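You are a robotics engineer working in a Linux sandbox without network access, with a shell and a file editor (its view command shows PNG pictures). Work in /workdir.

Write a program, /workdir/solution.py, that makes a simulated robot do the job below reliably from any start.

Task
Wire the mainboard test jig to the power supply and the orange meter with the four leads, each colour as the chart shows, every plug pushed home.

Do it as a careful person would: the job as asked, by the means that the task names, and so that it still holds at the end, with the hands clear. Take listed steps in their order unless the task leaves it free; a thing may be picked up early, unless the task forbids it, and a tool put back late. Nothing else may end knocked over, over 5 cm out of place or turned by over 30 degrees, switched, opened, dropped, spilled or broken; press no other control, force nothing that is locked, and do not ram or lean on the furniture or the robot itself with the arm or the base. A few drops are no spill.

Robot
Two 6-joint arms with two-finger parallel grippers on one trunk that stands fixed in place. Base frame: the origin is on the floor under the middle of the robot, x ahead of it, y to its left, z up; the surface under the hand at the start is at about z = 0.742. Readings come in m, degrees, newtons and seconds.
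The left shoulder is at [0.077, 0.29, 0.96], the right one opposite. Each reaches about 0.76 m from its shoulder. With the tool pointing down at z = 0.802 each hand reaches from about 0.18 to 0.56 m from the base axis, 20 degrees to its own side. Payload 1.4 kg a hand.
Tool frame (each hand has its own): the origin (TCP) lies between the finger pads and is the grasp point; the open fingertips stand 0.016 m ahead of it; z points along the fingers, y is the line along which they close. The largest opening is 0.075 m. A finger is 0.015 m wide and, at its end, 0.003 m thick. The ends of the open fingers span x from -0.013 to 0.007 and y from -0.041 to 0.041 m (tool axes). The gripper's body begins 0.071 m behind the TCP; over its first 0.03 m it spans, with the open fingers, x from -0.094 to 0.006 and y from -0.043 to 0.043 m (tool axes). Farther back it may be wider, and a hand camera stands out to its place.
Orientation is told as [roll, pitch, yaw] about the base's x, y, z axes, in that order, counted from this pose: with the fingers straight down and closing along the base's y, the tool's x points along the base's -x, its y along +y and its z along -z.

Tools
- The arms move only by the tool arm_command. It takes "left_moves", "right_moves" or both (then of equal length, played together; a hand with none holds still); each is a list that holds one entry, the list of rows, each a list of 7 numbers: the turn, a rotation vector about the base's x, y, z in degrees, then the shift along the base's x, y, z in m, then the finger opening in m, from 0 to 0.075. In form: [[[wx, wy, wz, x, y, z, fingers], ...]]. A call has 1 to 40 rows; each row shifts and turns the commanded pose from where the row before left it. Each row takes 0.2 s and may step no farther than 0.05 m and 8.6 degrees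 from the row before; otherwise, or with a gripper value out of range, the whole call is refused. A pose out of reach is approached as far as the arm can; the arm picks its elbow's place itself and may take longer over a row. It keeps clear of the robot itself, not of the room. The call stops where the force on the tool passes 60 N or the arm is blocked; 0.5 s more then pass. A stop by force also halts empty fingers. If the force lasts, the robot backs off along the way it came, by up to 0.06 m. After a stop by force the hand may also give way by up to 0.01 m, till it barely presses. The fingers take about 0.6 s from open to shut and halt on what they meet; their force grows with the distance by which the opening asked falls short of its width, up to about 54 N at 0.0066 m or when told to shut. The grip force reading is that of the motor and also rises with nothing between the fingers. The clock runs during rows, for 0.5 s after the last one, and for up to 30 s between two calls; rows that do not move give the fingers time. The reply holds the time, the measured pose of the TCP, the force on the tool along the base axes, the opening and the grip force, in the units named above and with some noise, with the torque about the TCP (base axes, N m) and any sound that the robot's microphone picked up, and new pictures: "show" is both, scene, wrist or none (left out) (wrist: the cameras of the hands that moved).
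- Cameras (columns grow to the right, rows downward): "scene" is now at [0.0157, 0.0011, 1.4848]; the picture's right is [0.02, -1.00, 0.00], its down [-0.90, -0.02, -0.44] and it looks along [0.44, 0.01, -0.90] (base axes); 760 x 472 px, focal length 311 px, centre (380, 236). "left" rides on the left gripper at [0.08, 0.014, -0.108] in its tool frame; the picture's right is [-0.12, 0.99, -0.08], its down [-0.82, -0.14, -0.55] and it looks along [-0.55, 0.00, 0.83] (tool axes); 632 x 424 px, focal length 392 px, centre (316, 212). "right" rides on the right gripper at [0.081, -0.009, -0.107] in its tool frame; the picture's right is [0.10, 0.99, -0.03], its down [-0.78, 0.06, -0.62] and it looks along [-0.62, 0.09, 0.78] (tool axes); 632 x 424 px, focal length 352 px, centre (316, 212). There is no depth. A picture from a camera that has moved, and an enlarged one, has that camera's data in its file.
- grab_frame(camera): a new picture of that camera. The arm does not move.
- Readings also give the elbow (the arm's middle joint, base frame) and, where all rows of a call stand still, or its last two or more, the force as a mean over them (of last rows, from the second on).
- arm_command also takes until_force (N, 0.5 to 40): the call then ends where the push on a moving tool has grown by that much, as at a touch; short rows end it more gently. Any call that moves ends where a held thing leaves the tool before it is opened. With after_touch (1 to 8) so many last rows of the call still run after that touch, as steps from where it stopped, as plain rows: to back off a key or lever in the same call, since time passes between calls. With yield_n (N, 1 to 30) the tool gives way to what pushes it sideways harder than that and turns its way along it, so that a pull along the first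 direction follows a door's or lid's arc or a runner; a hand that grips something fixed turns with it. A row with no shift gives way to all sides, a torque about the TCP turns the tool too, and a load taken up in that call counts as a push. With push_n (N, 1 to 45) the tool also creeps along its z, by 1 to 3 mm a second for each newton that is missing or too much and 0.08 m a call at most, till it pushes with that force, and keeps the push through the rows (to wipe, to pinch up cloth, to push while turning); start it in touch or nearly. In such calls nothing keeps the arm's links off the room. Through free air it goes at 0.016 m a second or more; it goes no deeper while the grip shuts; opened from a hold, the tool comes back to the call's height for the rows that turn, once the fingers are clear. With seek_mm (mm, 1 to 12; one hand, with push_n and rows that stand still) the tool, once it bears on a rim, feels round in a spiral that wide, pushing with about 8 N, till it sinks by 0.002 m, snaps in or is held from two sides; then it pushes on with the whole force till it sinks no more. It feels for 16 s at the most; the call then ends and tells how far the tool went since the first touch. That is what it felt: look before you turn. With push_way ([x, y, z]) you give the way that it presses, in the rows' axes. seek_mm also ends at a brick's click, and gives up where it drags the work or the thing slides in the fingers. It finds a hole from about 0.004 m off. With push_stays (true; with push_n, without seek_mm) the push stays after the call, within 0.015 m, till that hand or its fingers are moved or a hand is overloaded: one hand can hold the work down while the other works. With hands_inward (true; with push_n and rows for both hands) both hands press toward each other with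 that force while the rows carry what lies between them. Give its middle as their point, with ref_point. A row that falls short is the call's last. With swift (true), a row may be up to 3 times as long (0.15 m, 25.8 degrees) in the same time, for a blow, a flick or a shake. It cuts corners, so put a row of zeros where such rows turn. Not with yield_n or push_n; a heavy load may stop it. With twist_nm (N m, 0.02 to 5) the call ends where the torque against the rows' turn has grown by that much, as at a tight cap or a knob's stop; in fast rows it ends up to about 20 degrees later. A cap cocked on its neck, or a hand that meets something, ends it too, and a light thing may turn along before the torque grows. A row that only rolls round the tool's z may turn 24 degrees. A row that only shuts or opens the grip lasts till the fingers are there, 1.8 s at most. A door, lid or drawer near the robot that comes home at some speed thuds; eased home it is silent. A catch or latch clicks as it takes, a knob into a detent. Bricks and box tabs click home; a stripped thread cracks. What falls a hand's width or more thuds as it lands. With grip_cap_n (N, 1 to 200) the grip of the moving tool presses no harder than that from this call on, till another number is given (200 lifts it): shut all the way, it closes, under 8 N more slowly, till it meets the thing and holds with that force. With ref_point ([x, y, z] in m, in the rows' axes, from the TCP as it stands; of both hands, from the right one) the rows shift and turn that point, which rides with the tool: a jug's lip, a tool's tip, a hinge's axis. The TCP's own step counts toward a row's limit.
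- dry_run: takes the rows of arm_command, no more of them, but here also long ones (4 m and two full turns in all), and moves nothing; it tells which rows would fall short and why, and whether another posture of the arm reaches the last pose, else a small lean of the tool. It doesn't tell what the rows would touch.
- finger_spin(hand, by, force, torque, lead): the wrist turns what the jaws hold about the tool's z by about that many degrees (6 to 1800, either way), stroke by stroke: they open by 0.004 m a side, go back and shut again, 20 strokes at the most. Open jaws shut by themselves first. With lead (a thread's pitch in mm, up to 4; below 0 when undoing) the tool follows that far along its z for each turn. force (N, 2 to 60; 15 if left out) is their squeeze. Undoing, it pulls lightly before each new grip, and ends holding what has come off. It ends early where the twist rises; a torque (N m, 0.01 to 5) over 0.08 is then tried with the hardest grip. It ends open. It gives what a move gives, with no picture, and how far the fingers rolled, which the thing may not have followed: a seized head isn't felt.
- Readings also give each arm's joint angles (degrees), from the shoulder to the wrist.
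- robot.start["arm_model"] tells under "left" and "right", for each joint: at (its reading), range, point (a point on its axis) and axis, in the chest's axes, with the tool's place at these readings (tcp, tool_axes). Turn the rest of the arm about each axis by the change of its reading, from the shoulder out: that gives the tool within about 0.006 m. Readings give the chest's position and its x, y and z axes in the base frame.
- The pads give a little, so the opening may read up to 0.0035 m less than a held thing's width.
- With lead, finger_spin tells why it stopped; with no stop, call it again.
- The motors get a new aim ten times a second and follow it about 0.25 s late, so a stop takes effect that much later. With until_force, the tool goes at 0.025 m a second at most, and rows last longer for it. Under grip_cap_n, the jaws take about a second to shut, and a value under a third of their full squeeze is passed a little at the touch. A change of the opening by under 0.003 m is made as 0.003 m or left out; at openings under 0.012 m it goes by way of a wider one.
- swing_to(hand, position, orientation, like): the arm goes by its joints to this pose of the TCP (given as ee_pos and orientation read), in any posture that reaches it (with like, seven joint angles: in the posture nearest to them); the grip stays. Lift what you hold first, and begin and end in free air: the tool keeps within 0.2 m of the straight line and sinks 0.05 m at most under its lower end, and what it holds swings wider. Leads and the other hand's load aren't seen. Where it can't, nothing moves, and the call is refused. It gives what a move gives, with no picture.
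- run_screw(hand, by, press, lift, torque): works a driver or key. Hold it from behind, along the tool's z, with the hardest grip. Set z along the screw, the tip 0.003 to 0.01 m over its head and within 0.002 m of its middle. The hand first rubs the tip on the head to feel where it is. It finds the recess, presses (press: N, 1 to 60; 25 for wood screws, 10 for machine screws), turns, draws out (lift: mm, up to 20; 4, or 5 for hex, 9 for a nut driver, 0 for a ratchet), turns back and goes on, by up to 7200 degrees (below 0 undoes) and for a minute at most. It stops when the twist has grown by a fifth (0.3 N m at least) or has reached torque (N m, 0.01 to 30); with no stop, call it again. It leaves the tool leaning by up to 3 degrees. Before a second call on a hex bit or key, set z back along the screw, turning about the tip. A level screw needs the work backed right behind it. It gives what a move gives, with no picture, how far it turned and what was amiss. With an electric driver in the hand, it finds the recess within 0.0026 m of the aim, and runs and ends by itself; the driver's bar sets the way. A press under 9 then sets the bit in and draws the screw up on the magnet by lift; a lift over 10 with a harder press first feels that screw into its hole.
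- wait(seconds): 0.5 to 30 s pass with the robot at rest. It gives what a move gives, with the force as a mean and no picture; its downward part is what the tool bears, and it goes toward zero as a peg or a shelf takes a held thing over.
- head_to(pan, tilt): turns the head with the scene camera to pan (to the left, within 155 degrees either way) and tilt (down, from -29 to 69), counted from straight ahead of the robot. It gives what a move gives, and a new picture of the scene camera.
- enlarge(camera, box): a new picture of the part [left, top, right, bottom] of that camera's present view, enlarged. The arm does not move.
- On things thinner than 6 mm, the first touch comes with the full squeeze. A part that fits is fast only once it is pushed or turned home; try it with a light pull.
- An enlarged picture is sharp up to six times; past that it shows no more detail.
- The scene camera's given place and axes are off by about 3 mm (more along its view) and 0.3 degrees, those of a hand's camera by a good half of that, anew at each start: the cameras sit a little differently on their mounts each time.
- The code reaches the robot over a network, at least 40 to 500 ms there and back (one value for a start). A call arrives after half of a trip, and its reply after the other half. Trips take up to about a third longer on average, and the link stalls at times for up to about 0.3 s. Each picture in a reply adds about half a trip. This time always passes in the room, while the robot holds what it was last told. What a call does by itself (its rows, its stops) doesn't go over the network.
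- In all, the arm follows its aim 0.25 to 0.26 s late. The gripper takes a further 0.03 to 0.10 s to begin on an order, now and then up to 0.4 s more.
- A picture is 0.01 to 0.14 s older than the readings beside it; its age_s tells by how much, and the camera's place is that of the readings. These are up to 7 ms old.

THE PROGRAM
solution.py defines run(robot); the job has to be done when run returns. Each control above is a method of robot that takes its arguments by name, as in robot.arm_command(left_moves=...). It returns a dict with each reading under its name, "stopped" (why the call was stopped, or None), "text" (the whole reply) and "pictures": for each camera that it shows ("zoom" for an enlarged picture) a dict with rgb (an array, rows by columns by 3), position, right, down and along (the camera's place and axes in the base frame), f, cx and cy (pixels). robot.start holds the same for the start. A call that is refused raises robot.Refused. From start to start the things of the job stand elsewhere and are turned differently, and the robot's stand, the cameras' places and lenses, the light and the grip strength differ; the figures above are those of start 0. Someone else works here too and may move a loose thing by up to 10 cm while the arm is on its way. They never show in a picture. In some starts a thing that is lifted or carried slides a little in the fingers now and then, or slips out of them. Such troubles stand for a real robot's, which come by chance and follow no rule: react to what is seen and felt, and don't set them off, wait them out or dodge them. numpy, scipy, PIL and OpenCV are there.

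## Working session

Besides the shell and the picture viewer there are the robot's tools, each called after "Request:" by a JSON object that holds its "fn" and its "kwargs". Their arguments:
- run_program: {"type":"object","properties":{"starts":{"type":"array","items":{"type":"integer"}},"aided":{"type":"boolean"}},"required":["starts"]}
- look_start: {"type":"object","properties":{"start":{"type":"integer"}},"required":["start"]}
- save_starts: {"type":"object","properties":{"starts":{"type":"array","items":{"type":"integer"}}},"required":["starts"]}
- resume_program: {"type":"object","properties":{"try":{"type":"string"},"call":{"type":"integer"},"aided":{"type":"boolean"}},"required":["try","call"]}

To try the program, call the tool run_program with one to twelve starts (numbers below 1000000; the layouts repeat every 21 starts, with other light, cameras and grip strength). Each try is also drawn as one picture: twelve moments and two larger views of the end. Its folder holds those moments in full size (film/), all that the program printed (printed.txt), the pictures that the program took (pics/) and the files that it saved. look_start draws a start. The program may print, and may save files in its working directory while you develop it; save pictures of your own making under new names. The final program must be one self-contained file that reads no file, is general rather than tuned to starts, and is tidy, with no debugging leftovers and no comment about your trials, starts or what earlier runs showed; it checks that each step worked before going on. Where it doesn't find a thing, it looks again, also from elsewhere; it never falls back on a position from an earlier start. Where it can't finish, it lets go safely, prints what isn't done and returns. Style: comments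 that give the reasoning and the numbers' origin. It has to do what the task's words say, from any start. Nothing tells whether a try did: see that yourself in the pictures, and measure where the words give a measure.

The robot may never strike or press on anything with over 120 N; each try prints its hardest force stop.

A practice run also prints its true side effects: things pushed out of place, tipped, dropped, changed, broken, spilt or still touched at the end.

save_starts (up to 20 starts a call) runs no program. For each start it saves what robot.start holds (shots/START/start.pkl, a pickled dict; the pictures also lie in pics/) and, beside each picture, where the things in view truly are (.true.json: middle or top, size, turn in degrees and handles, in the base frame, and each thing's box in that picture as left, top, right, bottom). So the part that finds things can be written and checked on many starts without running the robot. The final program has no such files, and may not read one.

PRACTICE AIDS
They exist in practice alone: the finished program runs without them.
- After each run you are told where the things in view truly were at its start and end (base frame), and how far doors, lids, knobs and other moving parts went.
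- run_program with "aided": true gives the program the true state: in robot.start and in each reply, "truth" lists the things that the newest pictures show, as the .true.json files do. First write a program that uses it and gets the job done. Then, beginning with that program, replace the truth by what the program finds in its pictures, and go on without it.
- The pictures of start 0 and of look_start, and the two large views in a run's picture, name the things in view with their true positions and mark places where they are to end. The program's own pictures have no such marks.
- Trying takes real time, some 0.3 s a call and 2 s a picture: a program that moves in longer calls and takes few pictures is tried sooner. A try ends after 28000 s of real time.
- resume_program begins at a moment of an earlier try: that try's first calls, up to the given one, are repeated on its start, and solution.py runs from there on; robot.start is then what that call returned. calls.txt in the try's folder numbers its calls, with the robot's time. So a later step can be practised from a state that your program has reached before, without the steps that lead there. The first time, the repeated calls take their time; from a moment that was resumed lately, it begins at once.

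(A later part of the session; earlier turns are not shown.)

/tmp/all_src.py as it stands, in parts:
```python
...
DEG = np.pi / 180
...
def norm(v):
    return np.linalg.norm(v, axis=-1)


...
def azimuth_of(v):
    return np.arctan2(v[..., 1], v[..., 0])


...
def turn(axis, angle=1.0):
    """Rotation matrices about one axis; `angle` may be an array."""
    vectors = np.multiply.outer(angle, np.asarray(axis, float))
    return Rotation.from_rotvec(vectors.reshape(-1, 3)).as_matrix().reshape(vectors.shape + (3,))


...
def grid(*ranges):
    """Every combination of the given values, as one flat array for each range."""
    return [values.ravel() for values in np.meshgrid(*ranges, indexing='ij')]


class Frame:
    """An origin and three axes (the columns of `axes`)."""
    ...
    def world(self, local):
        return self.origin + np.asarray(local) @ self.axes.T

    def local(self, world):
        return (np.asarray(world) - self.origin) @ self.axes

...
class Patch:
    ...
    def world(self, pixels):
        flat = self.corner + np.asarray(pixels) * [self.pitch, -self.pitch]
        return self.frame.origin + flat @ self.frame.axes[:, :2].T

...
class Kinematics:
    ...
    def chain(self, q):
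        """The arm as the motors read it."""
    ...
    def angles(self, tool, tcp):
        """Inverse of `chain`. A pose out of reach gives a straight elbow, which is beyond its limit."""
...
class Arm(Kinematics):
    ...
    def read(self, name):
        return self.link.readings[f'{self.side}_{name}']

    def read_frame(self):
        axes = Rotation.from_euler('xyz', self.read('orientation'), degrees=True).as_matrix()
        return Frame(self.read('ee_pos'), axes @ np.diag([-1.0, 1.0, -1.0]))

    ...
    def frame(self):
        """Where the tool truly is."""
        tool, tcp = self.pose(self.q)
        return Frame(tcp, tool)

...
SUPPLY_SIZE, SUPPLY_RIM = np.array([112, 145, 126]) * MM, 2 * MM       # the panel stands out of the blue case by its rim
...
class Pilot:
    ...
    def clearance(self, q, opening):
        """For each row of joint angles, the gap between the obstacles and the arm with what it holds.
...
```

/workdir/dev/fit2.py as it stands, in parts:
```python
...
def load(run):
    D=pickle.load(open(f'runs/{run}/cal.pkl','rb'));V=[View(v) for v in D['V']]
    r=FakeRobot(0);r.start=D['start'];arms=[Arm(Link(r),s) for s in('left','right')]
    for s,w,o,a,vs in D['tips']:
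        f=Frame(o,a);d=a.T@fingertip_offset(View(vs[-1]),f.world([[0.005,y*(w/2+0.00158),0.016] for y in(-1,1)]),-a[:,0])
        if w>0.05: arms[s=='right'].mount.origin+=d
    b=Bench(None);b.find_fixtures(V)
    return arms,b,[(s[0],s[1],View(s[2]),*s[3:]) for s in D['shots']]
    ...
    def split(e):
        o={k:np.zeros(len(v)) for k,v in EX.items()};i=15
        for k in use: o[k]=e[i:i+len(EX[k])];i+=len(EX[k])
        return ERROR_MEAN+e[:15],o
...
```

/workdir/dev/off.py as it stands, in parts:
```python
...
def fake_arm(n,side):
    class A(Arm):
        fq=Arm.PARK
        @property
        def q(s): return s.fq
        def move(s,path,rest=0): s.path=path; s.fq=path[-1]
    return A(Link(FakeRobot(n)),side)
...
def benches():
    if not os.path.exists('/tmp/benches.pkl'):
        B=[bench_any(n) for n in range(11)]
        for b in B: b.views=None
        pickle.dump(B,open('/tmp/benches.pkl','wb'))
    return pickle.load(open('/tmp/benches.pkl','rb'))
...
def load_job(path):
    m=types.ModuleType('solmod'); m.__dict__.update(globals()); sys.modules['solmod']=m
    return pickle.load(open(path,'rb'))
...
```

View /workdir/view/a.png

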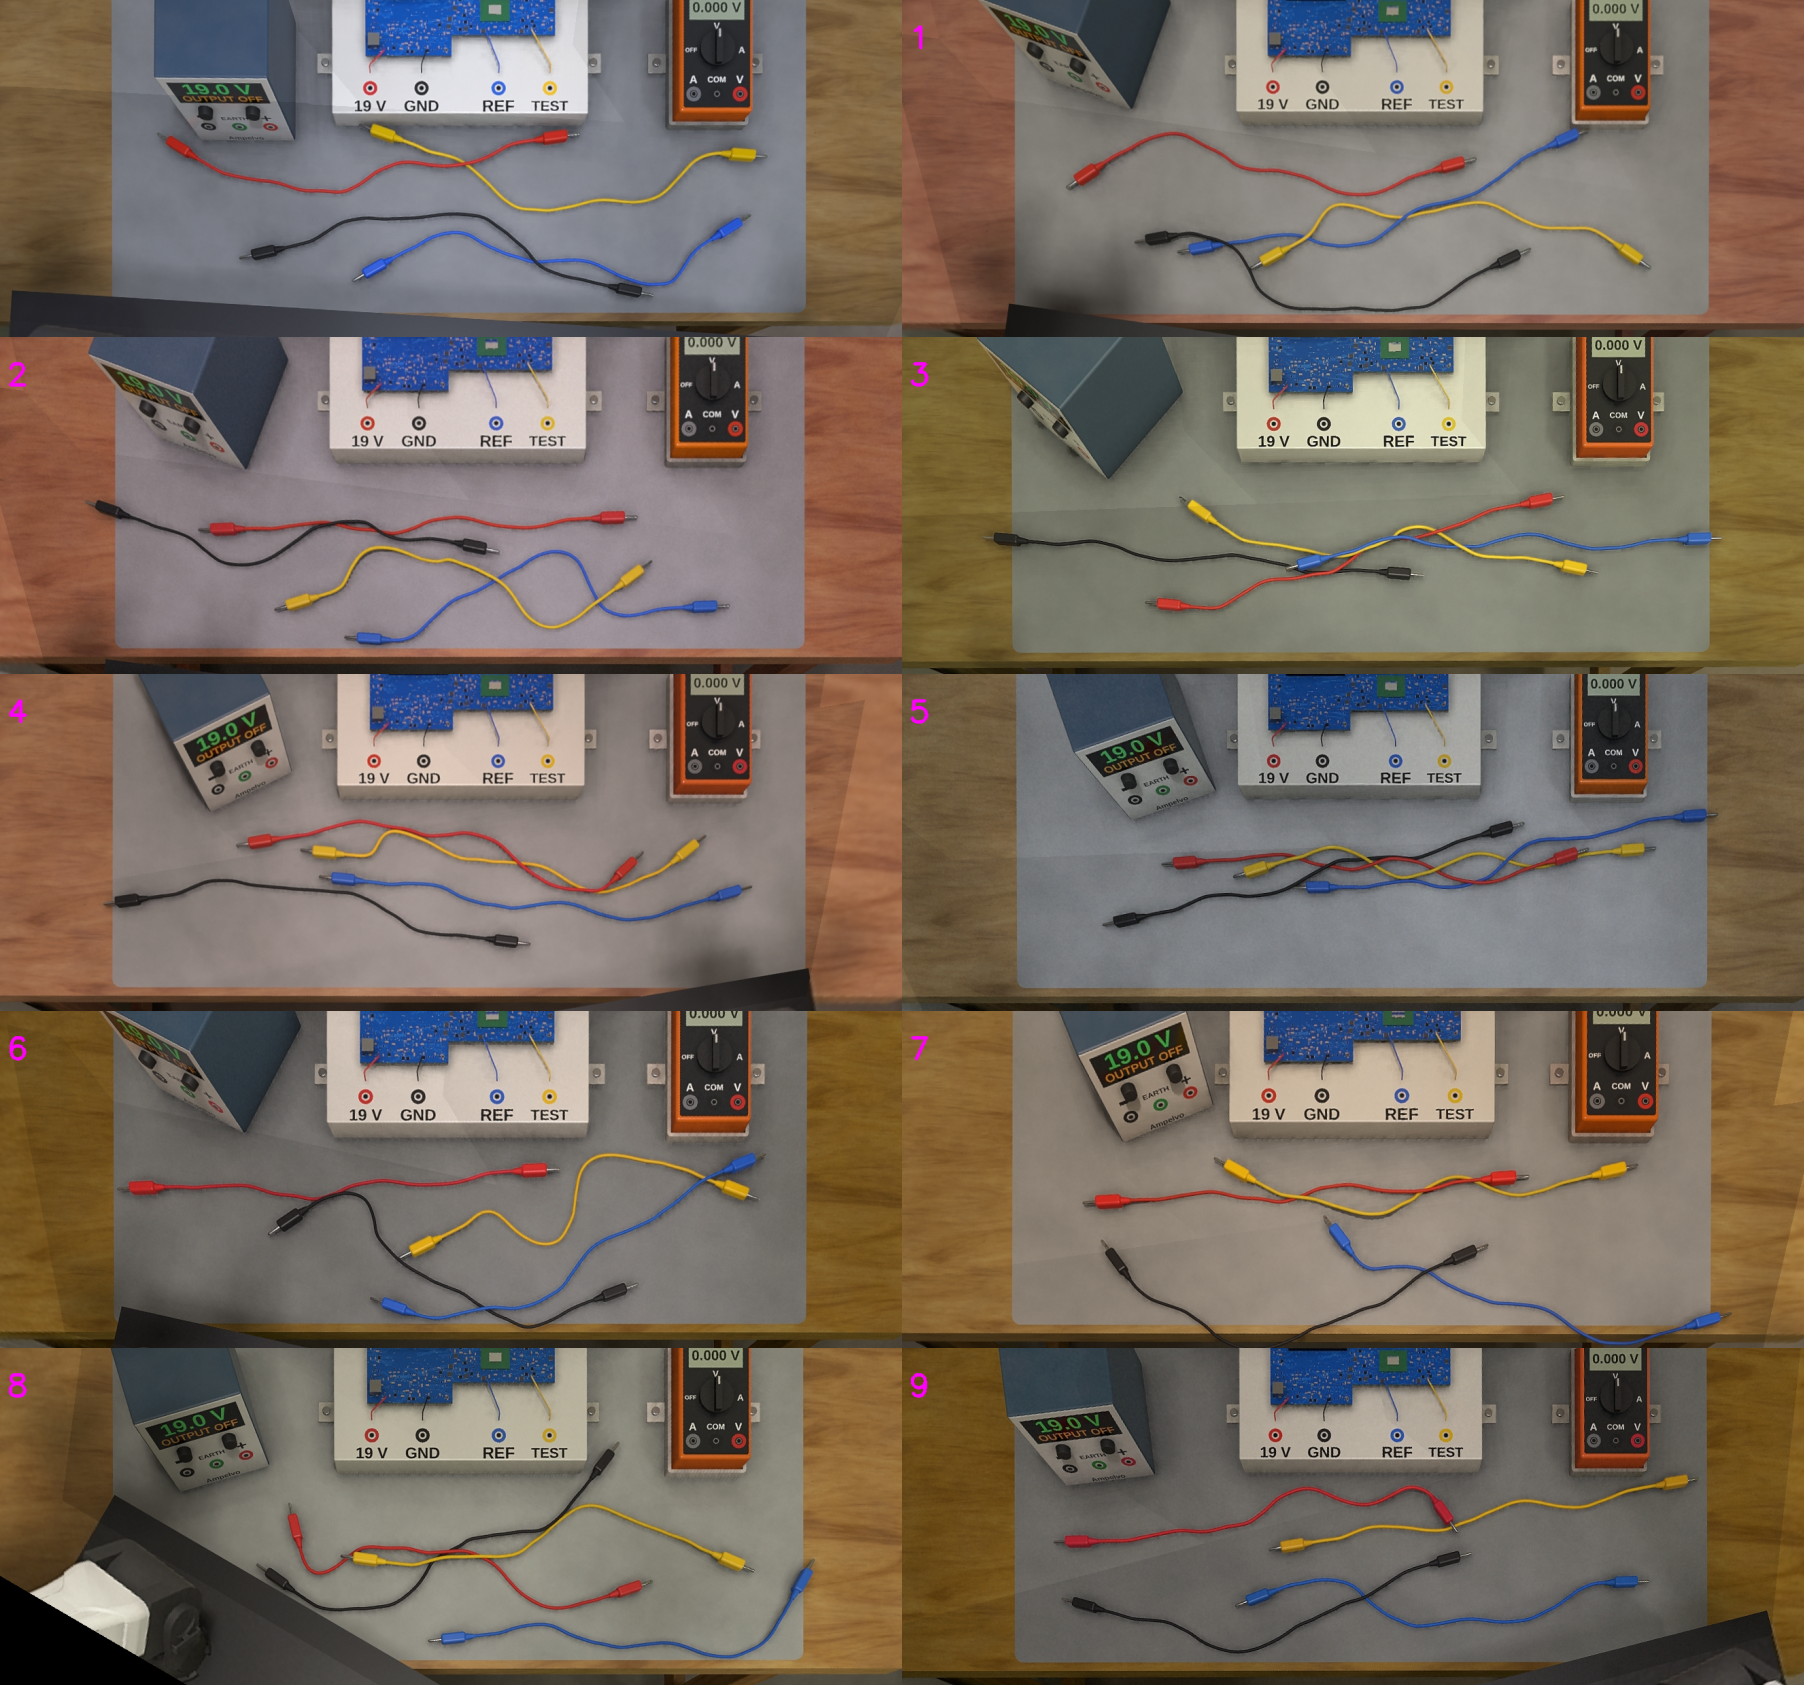

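View /workdir/runs/030_start1/film.png

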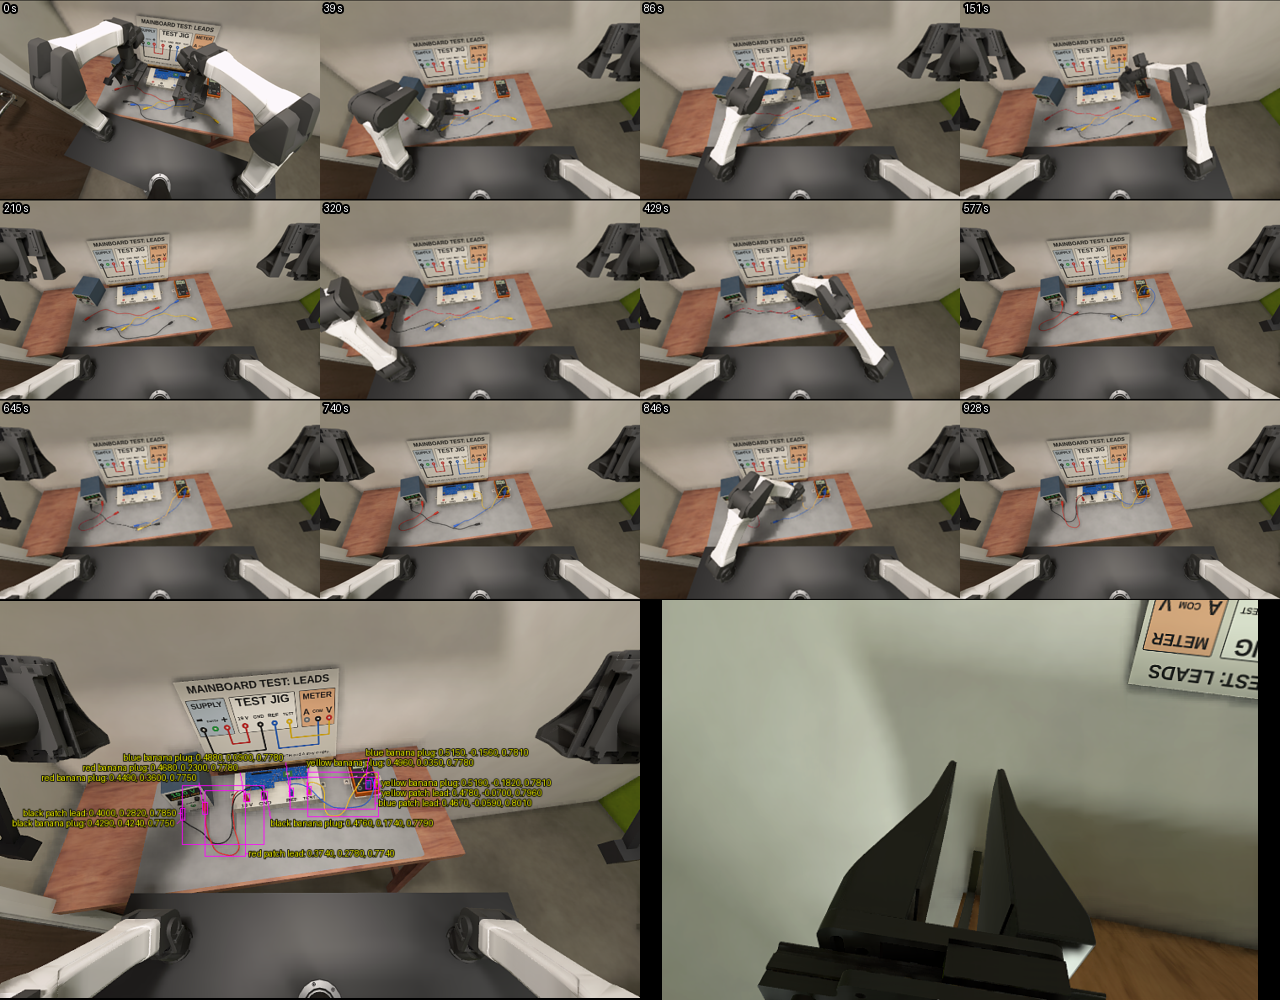

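```bash
cd /workdir && for r in 029_start3 030_start0 030_start1 030_start4 030_start6 030_start8; do echo == $r; awk '/^supply/{p=1; print} /^(jig|meter)/{p=0} p&&(/    press/&&!/\] 0 0 /&&!/\] 2.5 0 /||/heard/)' runs/$r/printed.txt | cut -c1-130 | sed 's/  */ /g' | head -60; done
```

```text
== 029_start3
supply - black [-0.4144 -0.1213] 80 crowd 0 [('left', 0.6, array([-0.64, 0. , 0.77]))]
 press [ 8. 0.9 -1.3] 5 1.6 [10.9 1.6 -2.2] [-5. -2. -0.]
 press [10.9 0.9 -1.3] 7 3.2 [14.3 1.8 -2.1] [-4. -3. 0.]
 press [14.3 0.9 -1.3] 9 4.8 [16. 3. -1.8] [-11. -3. -6.]
 press [16. 0.9 -1.3] 11 6.4 [17.6 3.6 -1.8] [-13. -4. -9.]
 press [17.6 0.9 -1.3] 13 8.0 [20. 3.9 -1.5] [-14. -4. -9.]
 [131] heard snap stopped None
 press [20. 0.9 -1.3] 15 9.6 [21.9 4.8 -1.2] [-18. -4. -13.]
 press [19.7 0.9 -1.3] 1.5 0 [19.7 1.3 -1.5] [-8. 3. -6.]
supply + red [-0.2101 -0.1891] 87 crowd 0 []
supply + red [-0.2424 -0.1213] 57 crowd 0 [('left', 0.3, array([-0.64, 0. , 0.77]))]
 press [ 7. -0.2 -0.4] 5 1.6 [ 8.8 0.9 -1.7] [-1. -4. 0.]
 press [ 8.8 -0.2 -0.4] 7 3.2 [11.3 1.7 -2.1] [-4. -4. 1.]
 press [11.3 -0.2 -0.4] 9 4.8 [13.9 2. -2. ] [-7. -5. -3.]
 press [13.9 -0.2 -0.4] 11 6.4 [16. 2.4 -1.8] [-7. -5. -5.]
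 press [16. -0.2 -0.4] 13 8.0 [18. 3.1 -1.6] [-21. -6. -15.]
 [236] heard snap stopped None
 press [18. -0.2 -0.4] 15 9.6 [20.1 3.3 -2.1] [-13. -6. -7.]
 press [17.9 -0.2 -0.4] 1.5 0 [17.9 0. -1.2] [-2. -1. -4.]
== 030_start0
supply - black [-0.2295 -0.1811] 107 crowd 0 []
supply - black [-0.2939 -0.1351] 76 crowd 0 [('left', 1.7, array([-0.77, 0. , 0.64]))]
 press [13.8 0.9 -1.4] 5 1.6 [15.1 0.4 -2.7] [-5. -2. -1.]
 press [15.1 0.9 -1.4] 7 3.2 [18.2 -1.1 -3.9] [-3. -2. 1.]
 press [18.2 0.9 -1.4] 9 4.8 [20.7 -1.2 -2.9] [-8. 0. -2.]
 press [20.7 0.9 -1.4] 11 6.4 [21.6 -1.7 -3. ] [-10. 0. -4.]
 press [21.6 0.9 -1.4] 13 8.0 [22.7 -2.1 -2.6] [-17. -0. -10.]
 press [22.7 0.9 -1.4] 15 9.6 [24.5 -3.3 -3.9] [-12. 4. -7.]
 [551] heard snap stopped None
 press [24.5 0.9 -1.4] 17 11.2 [ 45.1 -17.5 -18.5] [-1. -2. 3.]
 press [42.6 0.9 -1.4] 1.5 0 [48.5 -7.7 -9.6] [-2. -1. -1.]
supply + red [-0.2124 -0.0763] 82 crowd 4 [('right', 0.3, array([-0.64, 0. , 0.77]))]
 press [ 6.1 1.3 -1.6] 5 1.6 [13.9 5.6 -5.2] [ 2. -3. 3.]
 press [13.9 1.3 -1.6] 7 3.2 [24.5 8.4 -6.3] [-1. -2. 3.]
 press [24.5 1.3 -1.6] 9 5.8 [37.1 13. -7.9] [ 1. -5. 2.]
 press [35.8 1.3 -1.6] 1.5 0 [39.6 6.8 -4.2] [-5. 3. -4.]
 press [37.3 9.7 -0.3] 5 1.6 [43.8 15.2 -3.4] [-2. -2. 0.]
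 press [43.1 9.7 -0.3] 1.5 0 [45.1 12.8 -1.6] [-5. 2. -5.]
 press [44.5 16.7 1.4] 5 1.6 [51.8 23.4 -2.9] [ 1. -2. 3.]
 press [51. 16.7 1.4] 1.5 0 [53.1 20.8 -0.5] [-2. -0. -3.]
supply + red [-0.2093 0.0127] 17 crowd 4 [('right', 0.2, array([-0.64, 0. , 0.77]))]
 press [20. 1.4 -3.6] 5 1.6 [22.6 8.2 -4.8] [ 1. -1. 3.]
 press [22.6 1.4 -3.6] 7 3.2 [22.9 12.2 -2.8] [-2. -2. 1.]
 press [22.9 1.4 -3.6] 9 4.8 [23.1 18. -0.6] [-2. -2. 3.]
 press [23.1 1.4 -3.6] 11 6.4 [ 32.1 32.6 -10.1] [3. 0. 3.]
 press [32.1 1.4 -3.6] 13 9.6 [ 42.4 38.9 -10.6] [ 3. -3. 0.]
 press [42.4 1.4 -3.6] 15 13.8 [51.9 41.9 -9. ] [ 1. -6. -5.]
 press [49.7 1.4 -3.6] 1.5 0 [52.4 17.2 -5.5] [-5. 3. -4.]
 press [51.4 22.5 -2.9] 5 1.6 [58.7 32.2 -9.1] [ 4. -0. 2.]
 press [57.9 22.5 -2.9] 1.5 0 [61.9 21.8 -8.8] [-3. 0. -2.]
 press [60. 25.2 -5.2] 5 1.6 [ 68.2 32.8 -13. ] [ 2. -1. 1.]
 press [67.4 25.2 -5.2] 1.5 0 [ 71.6 24.4 -11.6] [-4. 1. -2.]
supply + red [-0.2025 0.059 ] 4 crowd 0 []
supply + red [-0.2042 -0.0515] 11 crowd 0 [('left', 0.2, array([-0.64, 0. , 0.77]))]
 press [ 5.4 0. -0.9] 5 1.6 [ 7.9 -0.5 -1.9] [-7. -1. -2.]
 press [ 7.9 0. -0.9] 7 3.2 [ 9.8 -0.6 -2.1] [-4. -3. 1.]
 press [ 9.8 0. -0.9] 9 4.8 [11.8 -1.6 -2.5] [-4. -1. 3.]
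 press [11.8 0. -0.9] 11 6.4 [13.5 -1.8 -1.9] [-13. -0. -7.]
 press [13.5 0. -0.9] 13 8.0 [14.4 -2.2 -1.8] [-19. -2. -10.]
 press [14.4 0. -0.9] 15 9.6 [15.9 -2.4 -1.4] [-25. -2. -18.]
 press [15.9 0. -0.9] 17 11.2 [17. -2.7 -1.4] [-25. -2. -18.]
 [729] heard snap stopped None
 press [17. 0. -0.9] 19 12.8 [18.9 -2.6 -1.3] [-31. -1. -23.]
 press [16. 0. -0.9] 1.5 0 [16.3 -0.2 -0.6] [-6. -0. -7.]
== 030_start1
supply - black [-0.2387 -0.1642] 105 crowd 0 []
supply - black [-0.2843 -0.146 ] 86 crowd 0 [('left', 0.4, array([-0.64, 0. , 0.77]))]
 press [10. 0.2 -1.3] 5 1.6 [12.3 0.6 -1.6] [-4. -2. -1.]
 press [12.3 0.2 -1.3] 7 3.2 [13.2 1.4 -1.2] [-11. -3. -6.]
 press [13.2 0.2 -1.3] 9 4.8 [13.6 2. -0.9] [-13. -4. -6.]
 press [13.6 0.2 -1.3] 11 6.4 [13.7 2.2 -0.4] [-14. -5. -7.]
 press [13.7 0.2 -1.3] 13 8.0 [14.1 2.6 -0.1] [-13. -6. -7.]
 press [14.1 0.2 -1.3] 15 9.6 [14.7 3. 0.1] [-14. -7. -7.]
 press [14.7 0.2 -1.3] 17 11.2 [15.4 3.5 0.7] [-14. -7. -8.]
 press [15.4 0.2 -1.3] 19 12.8 [16. 4. 1.2] [-16. -8. -8.]
 press [16. 0.2 -1.3] 21 14.4 [17.6 4.2 1.6] [-19. -7. -9.]
 press [17.6 0.2 -1.3] 23 16.0 [18.6 4.8 2.6] [-22. -8. -13.]
 press [18.6 0.2 -1.3] 25 17.6 [19.4 5. 2.5] [-18. -7. -10.]
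 [166] heard snap stopped None
 press [19.4 0.2 -1.3] 27 19.2 [21.2 5.3 2.7] [-19. -8. -10.]
 press [17.2 0.2 -1.3] 1.5 0 [17.3 -1.2 1.5] [ 4. -1. 7.]
supply + red [-0.3249 -0.0724] 127 crowd 36 []
supply + red [-0.367 -0.1181] 83 crowd 4 [('left', 0.2, array([-0.64, 0. , 0.77]))]
 press [ 7.1 0.1 -1. ] 5 1.6 [ 9.7 0.2 -1.9] [-2. -0. 4.]
 press [ 9.7 0.1 -1. ] 7 3.2 [11.3 0.2 -1.6] [-2. -1. 1.]
 press [11.3 0.1 -1. ] 9 4.8 [12.8 -0.6 -1.8] [-3. 0. 0.]
 press [12.8 0.1 -1. ] 11 6.4 [14.6 -1.2 -1.5] [-10. 1. -4.]
 press [14.6 0.1 -1. ] 13 8.0 [16.2 -1.1 -1.3] [-13. -0. -6.]
 [319] heard snap stopped None
 press [16.2 0.1 -1. ] 15 9.6 [18.1 -1.3 -0.8] [-12. 0. -9.]
 press [15.8 0.1 -1. ] 1.5 0 [17. 0.8 -0.6] [-1. -1. 1.]
== 030_start4
supply - black [-0.3909 -0.1509] 86 crowd 0 [('right', 0.3, array([-0.64, 0. , 0.77]))]
 press [ 5.1 -1. -1. ] 5 1.6 [ 9.1 0.7 -2.2] [-1. -2. -0.]
 press [ 9.1 -1. -1. ] 7 3.2 [13.1 1.2 -2. ] [-2. -3. -0.]
 press [13.1 -1. -1. ] 9 4.8 [16.2 2.4 -1.2] [-6. -3. -5.]
 [278] heard snap stopped None
 press [16.2 -1. -1. ] 11 6.4 [18.9 3. -1. ] [-10. -4. -10.]
 press [17.2 -1. -1. ] 1.5 0 [17.7 0.2 -1.3] [-5. 2. -2.]
supply + red [-0.2343 -0.0806] 89 crowd 128 [('right', 0.2, array([-0.64, 0. , 0.77]))]
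supply + red [-0.2844 -0.0903] 27 crowd 0 [('right', 0.2, array([-0.64, 0. , 0.77]))]
 press [ 1.7 -0.6 -0.5] 5 1.6 [ 5.3 1.2 -2.6] [ 4. -2. 6.]
 press [ 5.3 -0.6 -0.5] 7 3.2 [ 8.8 2.1 -2.1] [-4. -3. -1.]
 press [ 8.8 -0.6 -0.5] 9 4.8 [11.9 2.8 -1.6] [-6. -4. -5.]
 [340] heard snap stopped None
 press [11.9 -0.6 -0.5] 11 6.4 [14.4 3.4 -1.8] [-8. -5. -5.]
 press [12.7 -0.6 -0.5] 1.5 0 [13.2 -1. -0.5] [-6. 0. -6.]
== 030_start6
supply - black [-0.1982 -0.1293] 137 crowd 4 []
supply - black [-0.2459 -0.1376] 86 crowd 0 [('left', 0.5, array([-0.64, 0. , 0.77]))]
 press [ 3.4 0. -1.5] 5 1.6 [ 6.3 0.7 -2.4] [-1. -2. 4.]
 press [ 6.3 0. -1.5] 7 3.2 [10.5 1.3 -2.2] [-3. -3. 1.]
 press [10.5 0. -1.5] 9 4.8 [14.4 1.9 -2.2] [-7. -3. 1.]
 [152] heard snap stopped None
 press [14.4 0. -1.5] 11 6.4 [17.7 2.1 -2.2] [-5. -4. -0.]
 press [16.1 0. -1.5] 1.5 0 [16.2 0.4 -2.1] [0. 1. 2.]
supply + red [-0.369 -0.0912] 102 crowd 12 [('left', 0.3, array([-0.64, 0. , 0.77]))]
 press [ 5. -0.3 -0.3] 5 1.6 [ 9.2 1.5 -1.5] [-3. -2. -3.]
 press [ 9.2 -0.3 -0.3] 7 3.2 [12.4 1.9 -1.7] [-5. -3. -4.]
 press [12.4 -0.3 -0.3] 9 4.8 [15.8 2.3 -1.8] [-8. -3. -5.]
 [308] heard snap stopped None
 press [15.8 -0.3 -0.3] 11 6.4 [18.4 2.8 -1.9] [-10. -4. -7.]
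 press [16.7 -0.3 -0.3] 1.5 0 [16.8 -0.3 -0.9] [-3. 1. -2.]
== 030_start8
supply - black [-0.2124 -0.1551] 101 crowd 0 []
supply -: the left arm was stopped: out of reach.
supply - black [-0.2124 -0.1551] 101 crowd 0 []
supply - black [-0.2325 -0.1093] 103 crowd 0 [('left', 3.8, array([1. , 0. , 0.09]))]
 [203] heard None stopped stopped in row 3 (left hand): the arm was blocked (forearm on something outside); the commanded pose is
supply -: the left arm was stopped: stopped in row 3 (left hand): the arm was blocked (forearm on something outside); the commande
 [209] heard None stopped stopped in row 3 (left hand): the force on the tool passed its limit at 65 N (the readings are from aft
```

```bash
cd /workdir && cat > t2.py <<'E'
exec(open('/workdir/dev/off.py').read())
for n,b in enumerate(benches()):
    a=fake_arm(n,'right'); l=fake_arm(n,'left')
    w,d,h=b.scale*SUPPLY_SIZE
    pts=b.supply.world(np.transpose(grid(np.linspace(-w/2+0.015,w/2-0.015,5),np.linspace(0.015,d-0.015,7),[h])))
    r=norm((pts-a.foot))
    print(n,'scale %.3f'%b.scale,'bench az %.0f'%(azimuth_of(b.frame.axes[:,1])/DEG),'jig',b.frame.origin.round(2),'supply(bench)',b.frame.local(b.supply.origin)[:2].round(3),'%.0f'%(azimuth_of(b.frame.local(b.frame.origin+b.supply.axes[:,0]))/DEG),'dist right %.3f'%r.min(),'left foot',b.frame.local(l.foot).round(2),'right foot',b.frame.local(a.foot).round(2))
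print(a.lengths,a.hand,a.shoulder,np.degrees(a.limits))
E
python3 t2.py; for r in 029_start3 030_start1 030_start0 030_start6; do grep -A2 -E '^(jig|meter|supply)' runs/$r/printed.txt | grep -v '^--' | sed 's/  */ /g;s/array//' | cut -c1-110 | paste - - - | grep -v stage | sed 's/\[[-0-9. ]*\] -\?[0-9]* crowd//' ; done
```

```text
0 scale 0.996 bench az 3 jig [ 0.44 -0.    0.74] supply(bench) [-0.251 -0.048] -1 dist right 0.613 left foot [-0.33 -0.36  0.22] right foot [ 0.27 -0.4   0.22]
1 scale 0.961 bench az 8 jig [0.49 0.13 0.74] supply(bench) [-0.322  0.006] -20 dist right 0.820 left foot [-0.22 -0.4   0.22] right foot [ 0.37 -0.49  0.22]
2 scale 0.998 bench az 7 jig [0.51 0.13 0.73] supply(bench) [-0.303 -0.021] -20 dist right 0.797 left foot [-0.23 -0.42  0.23] right foot [ 0.37 -0.5   0.23]
3 scale 0.970 bench az -2 jig [ 0.5  -0.01  0.74] supply(bench) [-0.341 -0.016] -40 dist right 0.727 left foot [-0.3  -0.45  0.22] right foot [ 0.3  -0.43  0.22]
4 scale 0.963 bench az -10 jig [ 0.48 -0.14  0.75] supply(bench) [-0.246 -0.021] 27 dist right 0.599 left foot [-0.37 -0.49  0.21] right foot [ 0.22 -0.38  0.21]
5 scale 0.945 bench az -2 jig [0.51 0.08 0.75] supply(bench) [-0.221 -0.037] 19 dist right 0.726 left foot [-0.21 -0.46  0.21] right foot [ 0.39 -0.44  0.21]
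6 scale 1.020 bench az 12 jig [0.51 0.17 0.73] supply(bench) [-0.305 -0.   ] -28 dist right 0.828 left foot [-0.22 -0.41  0.23] right foot [ 0.37 -0.54  0.23]
7 scale 1.033 bench az -8 jig [ 0.55 -0.1   0.74] supply(bench) [-0.228 -0.016] 22 dist right 0.664 left foot [-0.33 -0.54  0.22] right foot [ 0.27 -0.45  0.22]
8 scale 0.985 bench az 30 jig [0.44 0.18 0.75] supply(bench) [-0.276 -0.036] 17 dist right 0.735 left foot [-0.29 -0.27  0.21] right foot [ 0.23 -0.57  0.21]
9 scale 0.945 bench az -15 jig [ 0.49 -0.1   0.74] supply(bench) [-0.296 -0.038] 8 dist right 0.671 left foot [-0.27 -0.52  0.22] right foot [ 0.31 -0.36  0.22]
10 scale 1.015 bench az 5 jig [0.47 0.01 0.74] supply(bench) [-0.241  0.005] 58 dist right 0.696 left foot [-0.32 -0.38  0.22] right foot [ 0.28 -0.44  0.22]
[0.264  0.2522 0.074 ] [ 0.044  -0.      0.1663] 0.01999724991089776 [[-100.      100.    ]
 [ -87.9965  118.0035]
 [  12.      161.235 ]
 [ -74.2884  101.7116]
 [ -88.       88.    ]
 [-118.      118.    ]]
supply - black  0 [('left', 0.6, ([-0.64, 0. , 0.77]))]	 touch [-3.6 0.7 1.9] [-3.5, -3.9, 8.8]	 grip 0.0102 [0.2 0.5 1.7] [-0.2, -1.4, 4.8]
meter V yellow  0 [('right', 0.0, ([0.87, 0. , 0.48]))]	 touch [1.7 0.6 2.3] [-1.0, 2.0, 7.3]	 grip 0.0102 [-0.7 0.7 2.2] [-2.5, 1.5, 6.3]
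supply + red  0 [('left', 0.3, ([-0.64, 0. , 0.77]))]	 touch [-1.7 0.6 -0.1] [-3.2, -0.6, 7.8]	 grip 0.0105 [-1. 0.2 0.3] [-2.5, -0.2, 5.0]
meter COM blue  0 [('right', 1.4, ([0.92, 0. , 0.39]))]	 touch [-0.3 -0.2 1.5] [-1.6, 0.3, 6.7]	 grip 0.0105 [-1.3 -0.4 1.4] [0.6, 2.5, 5.9]
jig 19 V red  0 [('left', 0.0, ([0.87, 0. , 0.48]))]	 touch [-1.2 0.7 2.4] [1.6, 4.9, 9.8]	 grip 0.0105 [-0.8 0.2 2.3] [1.0, 4.4, 8.8]
jig TEST yellow  0 [('right', 0.4, ([-0.64, 0. , 0.77]))]	 touch [-2.6 -0.7 -0.5] [-1.3, -1.9, 4.8]	 grip 0.0105 [-0.1 0.5 -0.5] [1.1, -0.1, 4.2]
jig REF blue  0 [('right', 0.0, ([0.87, 0. , 0.48]))]	 touch [-0.5 0.4 2.8] [-1.3, -3.4, 8.6]	 grip 0.0102 [-0.5 -0. 2.9] [-2.6, -2.8, 8.3]
jig GND black  0 [('left', 0.0, ([0.87, 0. , 0.48]))]	 touch [-1.5 0.9 2.8] [-2.3, 7.8, 12.4]	 grip 0.0105 [0.6 0. 2.8] [2.7, 6.4, 11.7]
supply - black  0 [('left', 0.4, ([-0.64, 0. , 0.77]))]	 touch [-0.9 -0.1 -0.9] [-2.3, 0.7, 2.2]	 grip 0.0102 [-0.4 -0.1 -1. ] [-0.6, 0.3, 1.7]
meter V yellow  0 [('right', 0.0, ([0.87, 0. , 0.48]))]	 touch [0.8 0.3 4. ] [0.5, 2.9, 10.1]	 grip 0.0102 [-0.7 -0.1 3.6] [-1.4, 2.7, 9.7]
meter COM blue  0 [('right', 0.5, ([-0.64, 0. , 0.77]))]	 touch [-3.4 -2.9 0.1] [-11.3, 1.7, 13.2]	 grip 0.0102 [-0.3 1. -0. ] [-5.8, 2.0, 9.4]
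supply + red  4 [('left', 0.2, ([-0.64, 0. , 0.77]))]	 touch [-3.4 -1.6 -1.5] [-0.8, -0.7, 1.8]	 grip 0.0102 [-2.4 -1.1 -1.5] [-0.1, -0.2, 1.4]
jig TEST yellow  0 [('left', 0.0, ([0.87, 0. , 0.48]))]	 touch [0.4 0.4 3.2] [-1.6, -0.2, 7.7]	 grip 0.0102 [-0.6 0.8 3.3] [-1.2, -2.6, 7.2]
jig 19 V red  0 [('left', 0.5, ([-0.64, 0. , 0.77]))]	 touch [-3.4 -0.4 -1.2] [-3.4, 1.7, 7.9]	 grip 0.0102 [-1.3 0.6 -1.2] [-1.7, 1.2, 4.2]
jig GND black  0 [('left', 0.5, ([-0.64, 0. , 0.77]))]	 touch [-3.4 3.4 -2.4] [-2.9, 3.3, 9.2]	 grip 0.0105 [-1.7 2.8 -2.1] [-1.2, 1.9, 4.5]
jig REF blue  0 [('left', 0.0, ([0.87, 0. , 0.48]))]	 touch [ 2. -0.5 3.4] [0.2, -1.2, 9.5]	 grip 0.0102 [ 0.2 -0.5 3.1] [0.7, -4.1, 9.2]
meter V yellow  0 [('right', 0.4, ([-0.64, 0. , 0.77]))]	 touch [-2.2 0.7 0.6] [-1.2, 0.4, 5.8]	 grip 0.0109 [0.2 0.4 0.4] [-1.2, 0.4, 6.3]
meter COM blue  0 [('right', 0.3, ([0.87, 0. , 0.48]))]	 touch [-1.3 -0.9 3.1] [-17.2, 18.0, 32.1]	 grip 0.0109 [ 0.7 -0.1 3. ] [-11.7, 17.4, 27.1]
meter COM: the pin did not find the hole.	 touch [0.2 0.9 0.6] [-1.3, -0.9, 6.0]	KEPT s3 at call 304 t 0 cpu 35
meter COM blue  36 [('right', 0.3, ([0.87, 0. , 0.48]))]	 touch [ 1.7 -1.2 2.8] [0.4, -0.8, 9.5]	 grip 0.0161 [ 0. -1.3 3.2] [6.8, -4.7, 9.5]
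meter COM: the fingers shut on 16.1 mm and not on the blue lead.	KEPT s4 at call 320 t 0 cpu 38	meter COM blue  184 [('right', 0.3, ([0.87, 0. , 0.48]))]
 touch [ 1. -0.1 3.4] [-0.8, -3.0, 10.2]	 grip 0.0109 [3.3 0.7 3.4] [1.1, -3.2, 8.1]	meter COM: the pin did not find the hole.
 touch [ 1.2 -0.7 0.7] [-0.8, -0.9, 9.1]	KEPT s6 at call 491 t 0 cpu 48	supply - black  0 []
 touch [-0.1 -1. -0.1] [0.7, 0.2, 3.8]	 grip 0.0109 [-3.8 0.2 -0.4] [-2.7, 0.4, 3.0]	supply + red  4 [('right', 0.3, ([-0.64, 0. , 0.77]))]
 touch [-2.1 -3.3 -0.9] [-4.4, -6.1, 8.1]	 grip 0.0109 [-0.5 -2.6 -0.6] [-1.1, -3.3, 6.0]	supply + red  4 [('right', 0.2, ([-0.64, 0. , 0.77]))]
 touch [-1. -4. -1.9] [-6.0, -8.7, 8.1]	 grip 0.0102 [-1.3 -1.4 -1.6] [-5.6, -6.3, 5.5]	supply + red  0 []
 touch [-3.5 1.7 -0.9] [-8.0, 1.8, 13.4]	 grip 0.0109 [-2.1 -0.1 -0.7] [-5.5, -0.7, 7.2]	jig 19 V red  0 [('left', 0.0, ([0.87, 0. , 0.48]))]
 touch [ 5.3 -8.5 11. ] [-0.5, 5.9, 20.2]	 grip 0.0109 [ 8.2 -7.1 8.4] [2.3, 0.8, 10.4]	jig 19 V: the pin did not find the hole.
 touch [-6.4 0.3 6.8] [0.5, -4.1, 14.8]	KEPT s13 at call 858 t 0 cpu 78	jig 19 V red  68 []
 touch [-0.3 1.2 1.6] [-2.1, -1.5, 11.4]	jig TEST yellow  0 [('right', 0.0, ([0.87, 0. , 0.48]))]	 touch [-1.3 -0.2 3.3] [-1.5, -9.9, 12.4]
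 touch [-0.3 -1. 2.5] [-0.8, 1.7, 9.1]		
supply - black  0 [('left', 0.5, ([-0.64, 0. , 0.77]))]	 touch [-0.7 -0. -0.1] [-0.8, -0.8, 0.5]	 grip 0.0109 [-1. -0. -0.5] [-0.5, -0.2, 2.8]
meter V yellow  4 [('right', 0.0, ([0.87, 0. , 0.48]))]	 touch [ 1.1 0.3 -0. ] [0.7, 3.6, 6.1]	 grip 0.0109 [-0.1 0.4 0. ] [-0.5, 2.9, 4.3]
meter COM blue  0 [('right', 0.3, ([0.87, 0. , 0.48]))]	 touch [-1.7 -0.4 1.3] [-5.4, -0.8, 7.0]	 grip 0.0109 [0.3 0.6 1.2] [-0.2, 3.3, 6.7]
supply + red  12 [('left', 0.3, ([-0.64, 0. , 0.77]))]	 touch [-2. 0.4 -0.8] [0.3, -2.7, 5.9]	 grip 0.0109 [-0.8 1.1 -0.8] [0.1, -0.6, 3.2]
jig TEST yellow  0 [('right', 0.0, ([0.87, 0. , 0.48]))]	 touch [-0.9 -0.6 0.3] [2.2, -1.1, 4.4]	 grip 0.0112 [ 1.6 -0.5 0.1] [-2.4, -1.1, 3.1]
```

```bash
cd /workdir && cat > t2.py <<'E'
exec(open('/workdir/dev/off.py').read())
R='runs/030_start8'; log=pickle.load(open(R+'/log.pkl','rb')); job=load_job(R+'/s0.pkl'); b=job.bench
p=job.pilots[0]; a=p.arm
for i,(n,k,r) in enumerate(log):
    if 'out of reach' in r.get('text','') or r.get('stopped'):
        print(i,[l for l in r['text'].split('\n') if 'reach' in l or 'stop' in l]); 
        a.link.readings=log[i-1][2]; f=a.read_frame(); q=[a.q]
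        for row in k['left_moves'][0]:
            f=Frame(f.origin+row[3:6],turn(np.radians(row[:3]))@f.axes); q.append(a.angles(f.axes,f.origin))
        q=np.array(q); c=p.clearance(q,row[6])
        if 'out of reach' in r['text']:
          for j in range(len(q)): print(j,np.degrees(q[j]).round(),a.chain(q[j]).tcp-a.foot,c[j].round(3))
        a.link.readings=r; print('end',np.degrees(a.q).round())
print([k for k in log[5][2]])
E
python3 t2.py; grep -l dry_run runs/*/calls.txt | head; grep -h -i "dry" runs/*/printed.txt | head -5 | cut -c1-600
```

```text
141 ["left hand out of reach, approached as far as the arm can: row 22 (row 22: the arm would meet the robot's body; short by 0.005 m and 1.0 degrees)"]
runs/002_start0/calls.txt
runs/013_start0/calls.txtTraceback (most recent call last):
  File "/workdir/t2.py", line 7, in <module>
    a.link.readings=log[i-1][2]; f=a.read_frame(); q=[a.q]
                                   ~~~~~~~~~~~~^^
  File "/tmp/all_src.py", line 323, in read_frame
    axes = Rotation.from_euler('xyz', self.read('orientation'), degrees=True).as_matrix()
                                      ~~~~~~~~~^^^^^^^^^^^^^^^
  File "/tmp/all_src.py", line 320, in read
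    return self.link.readings[f'{self.side}_{name}']
           ~~~~~~~~~~~~~~~~~~^^^^^^^^^^^^^^^^^^^^^^^
KeyError: 'left_orientation'
```

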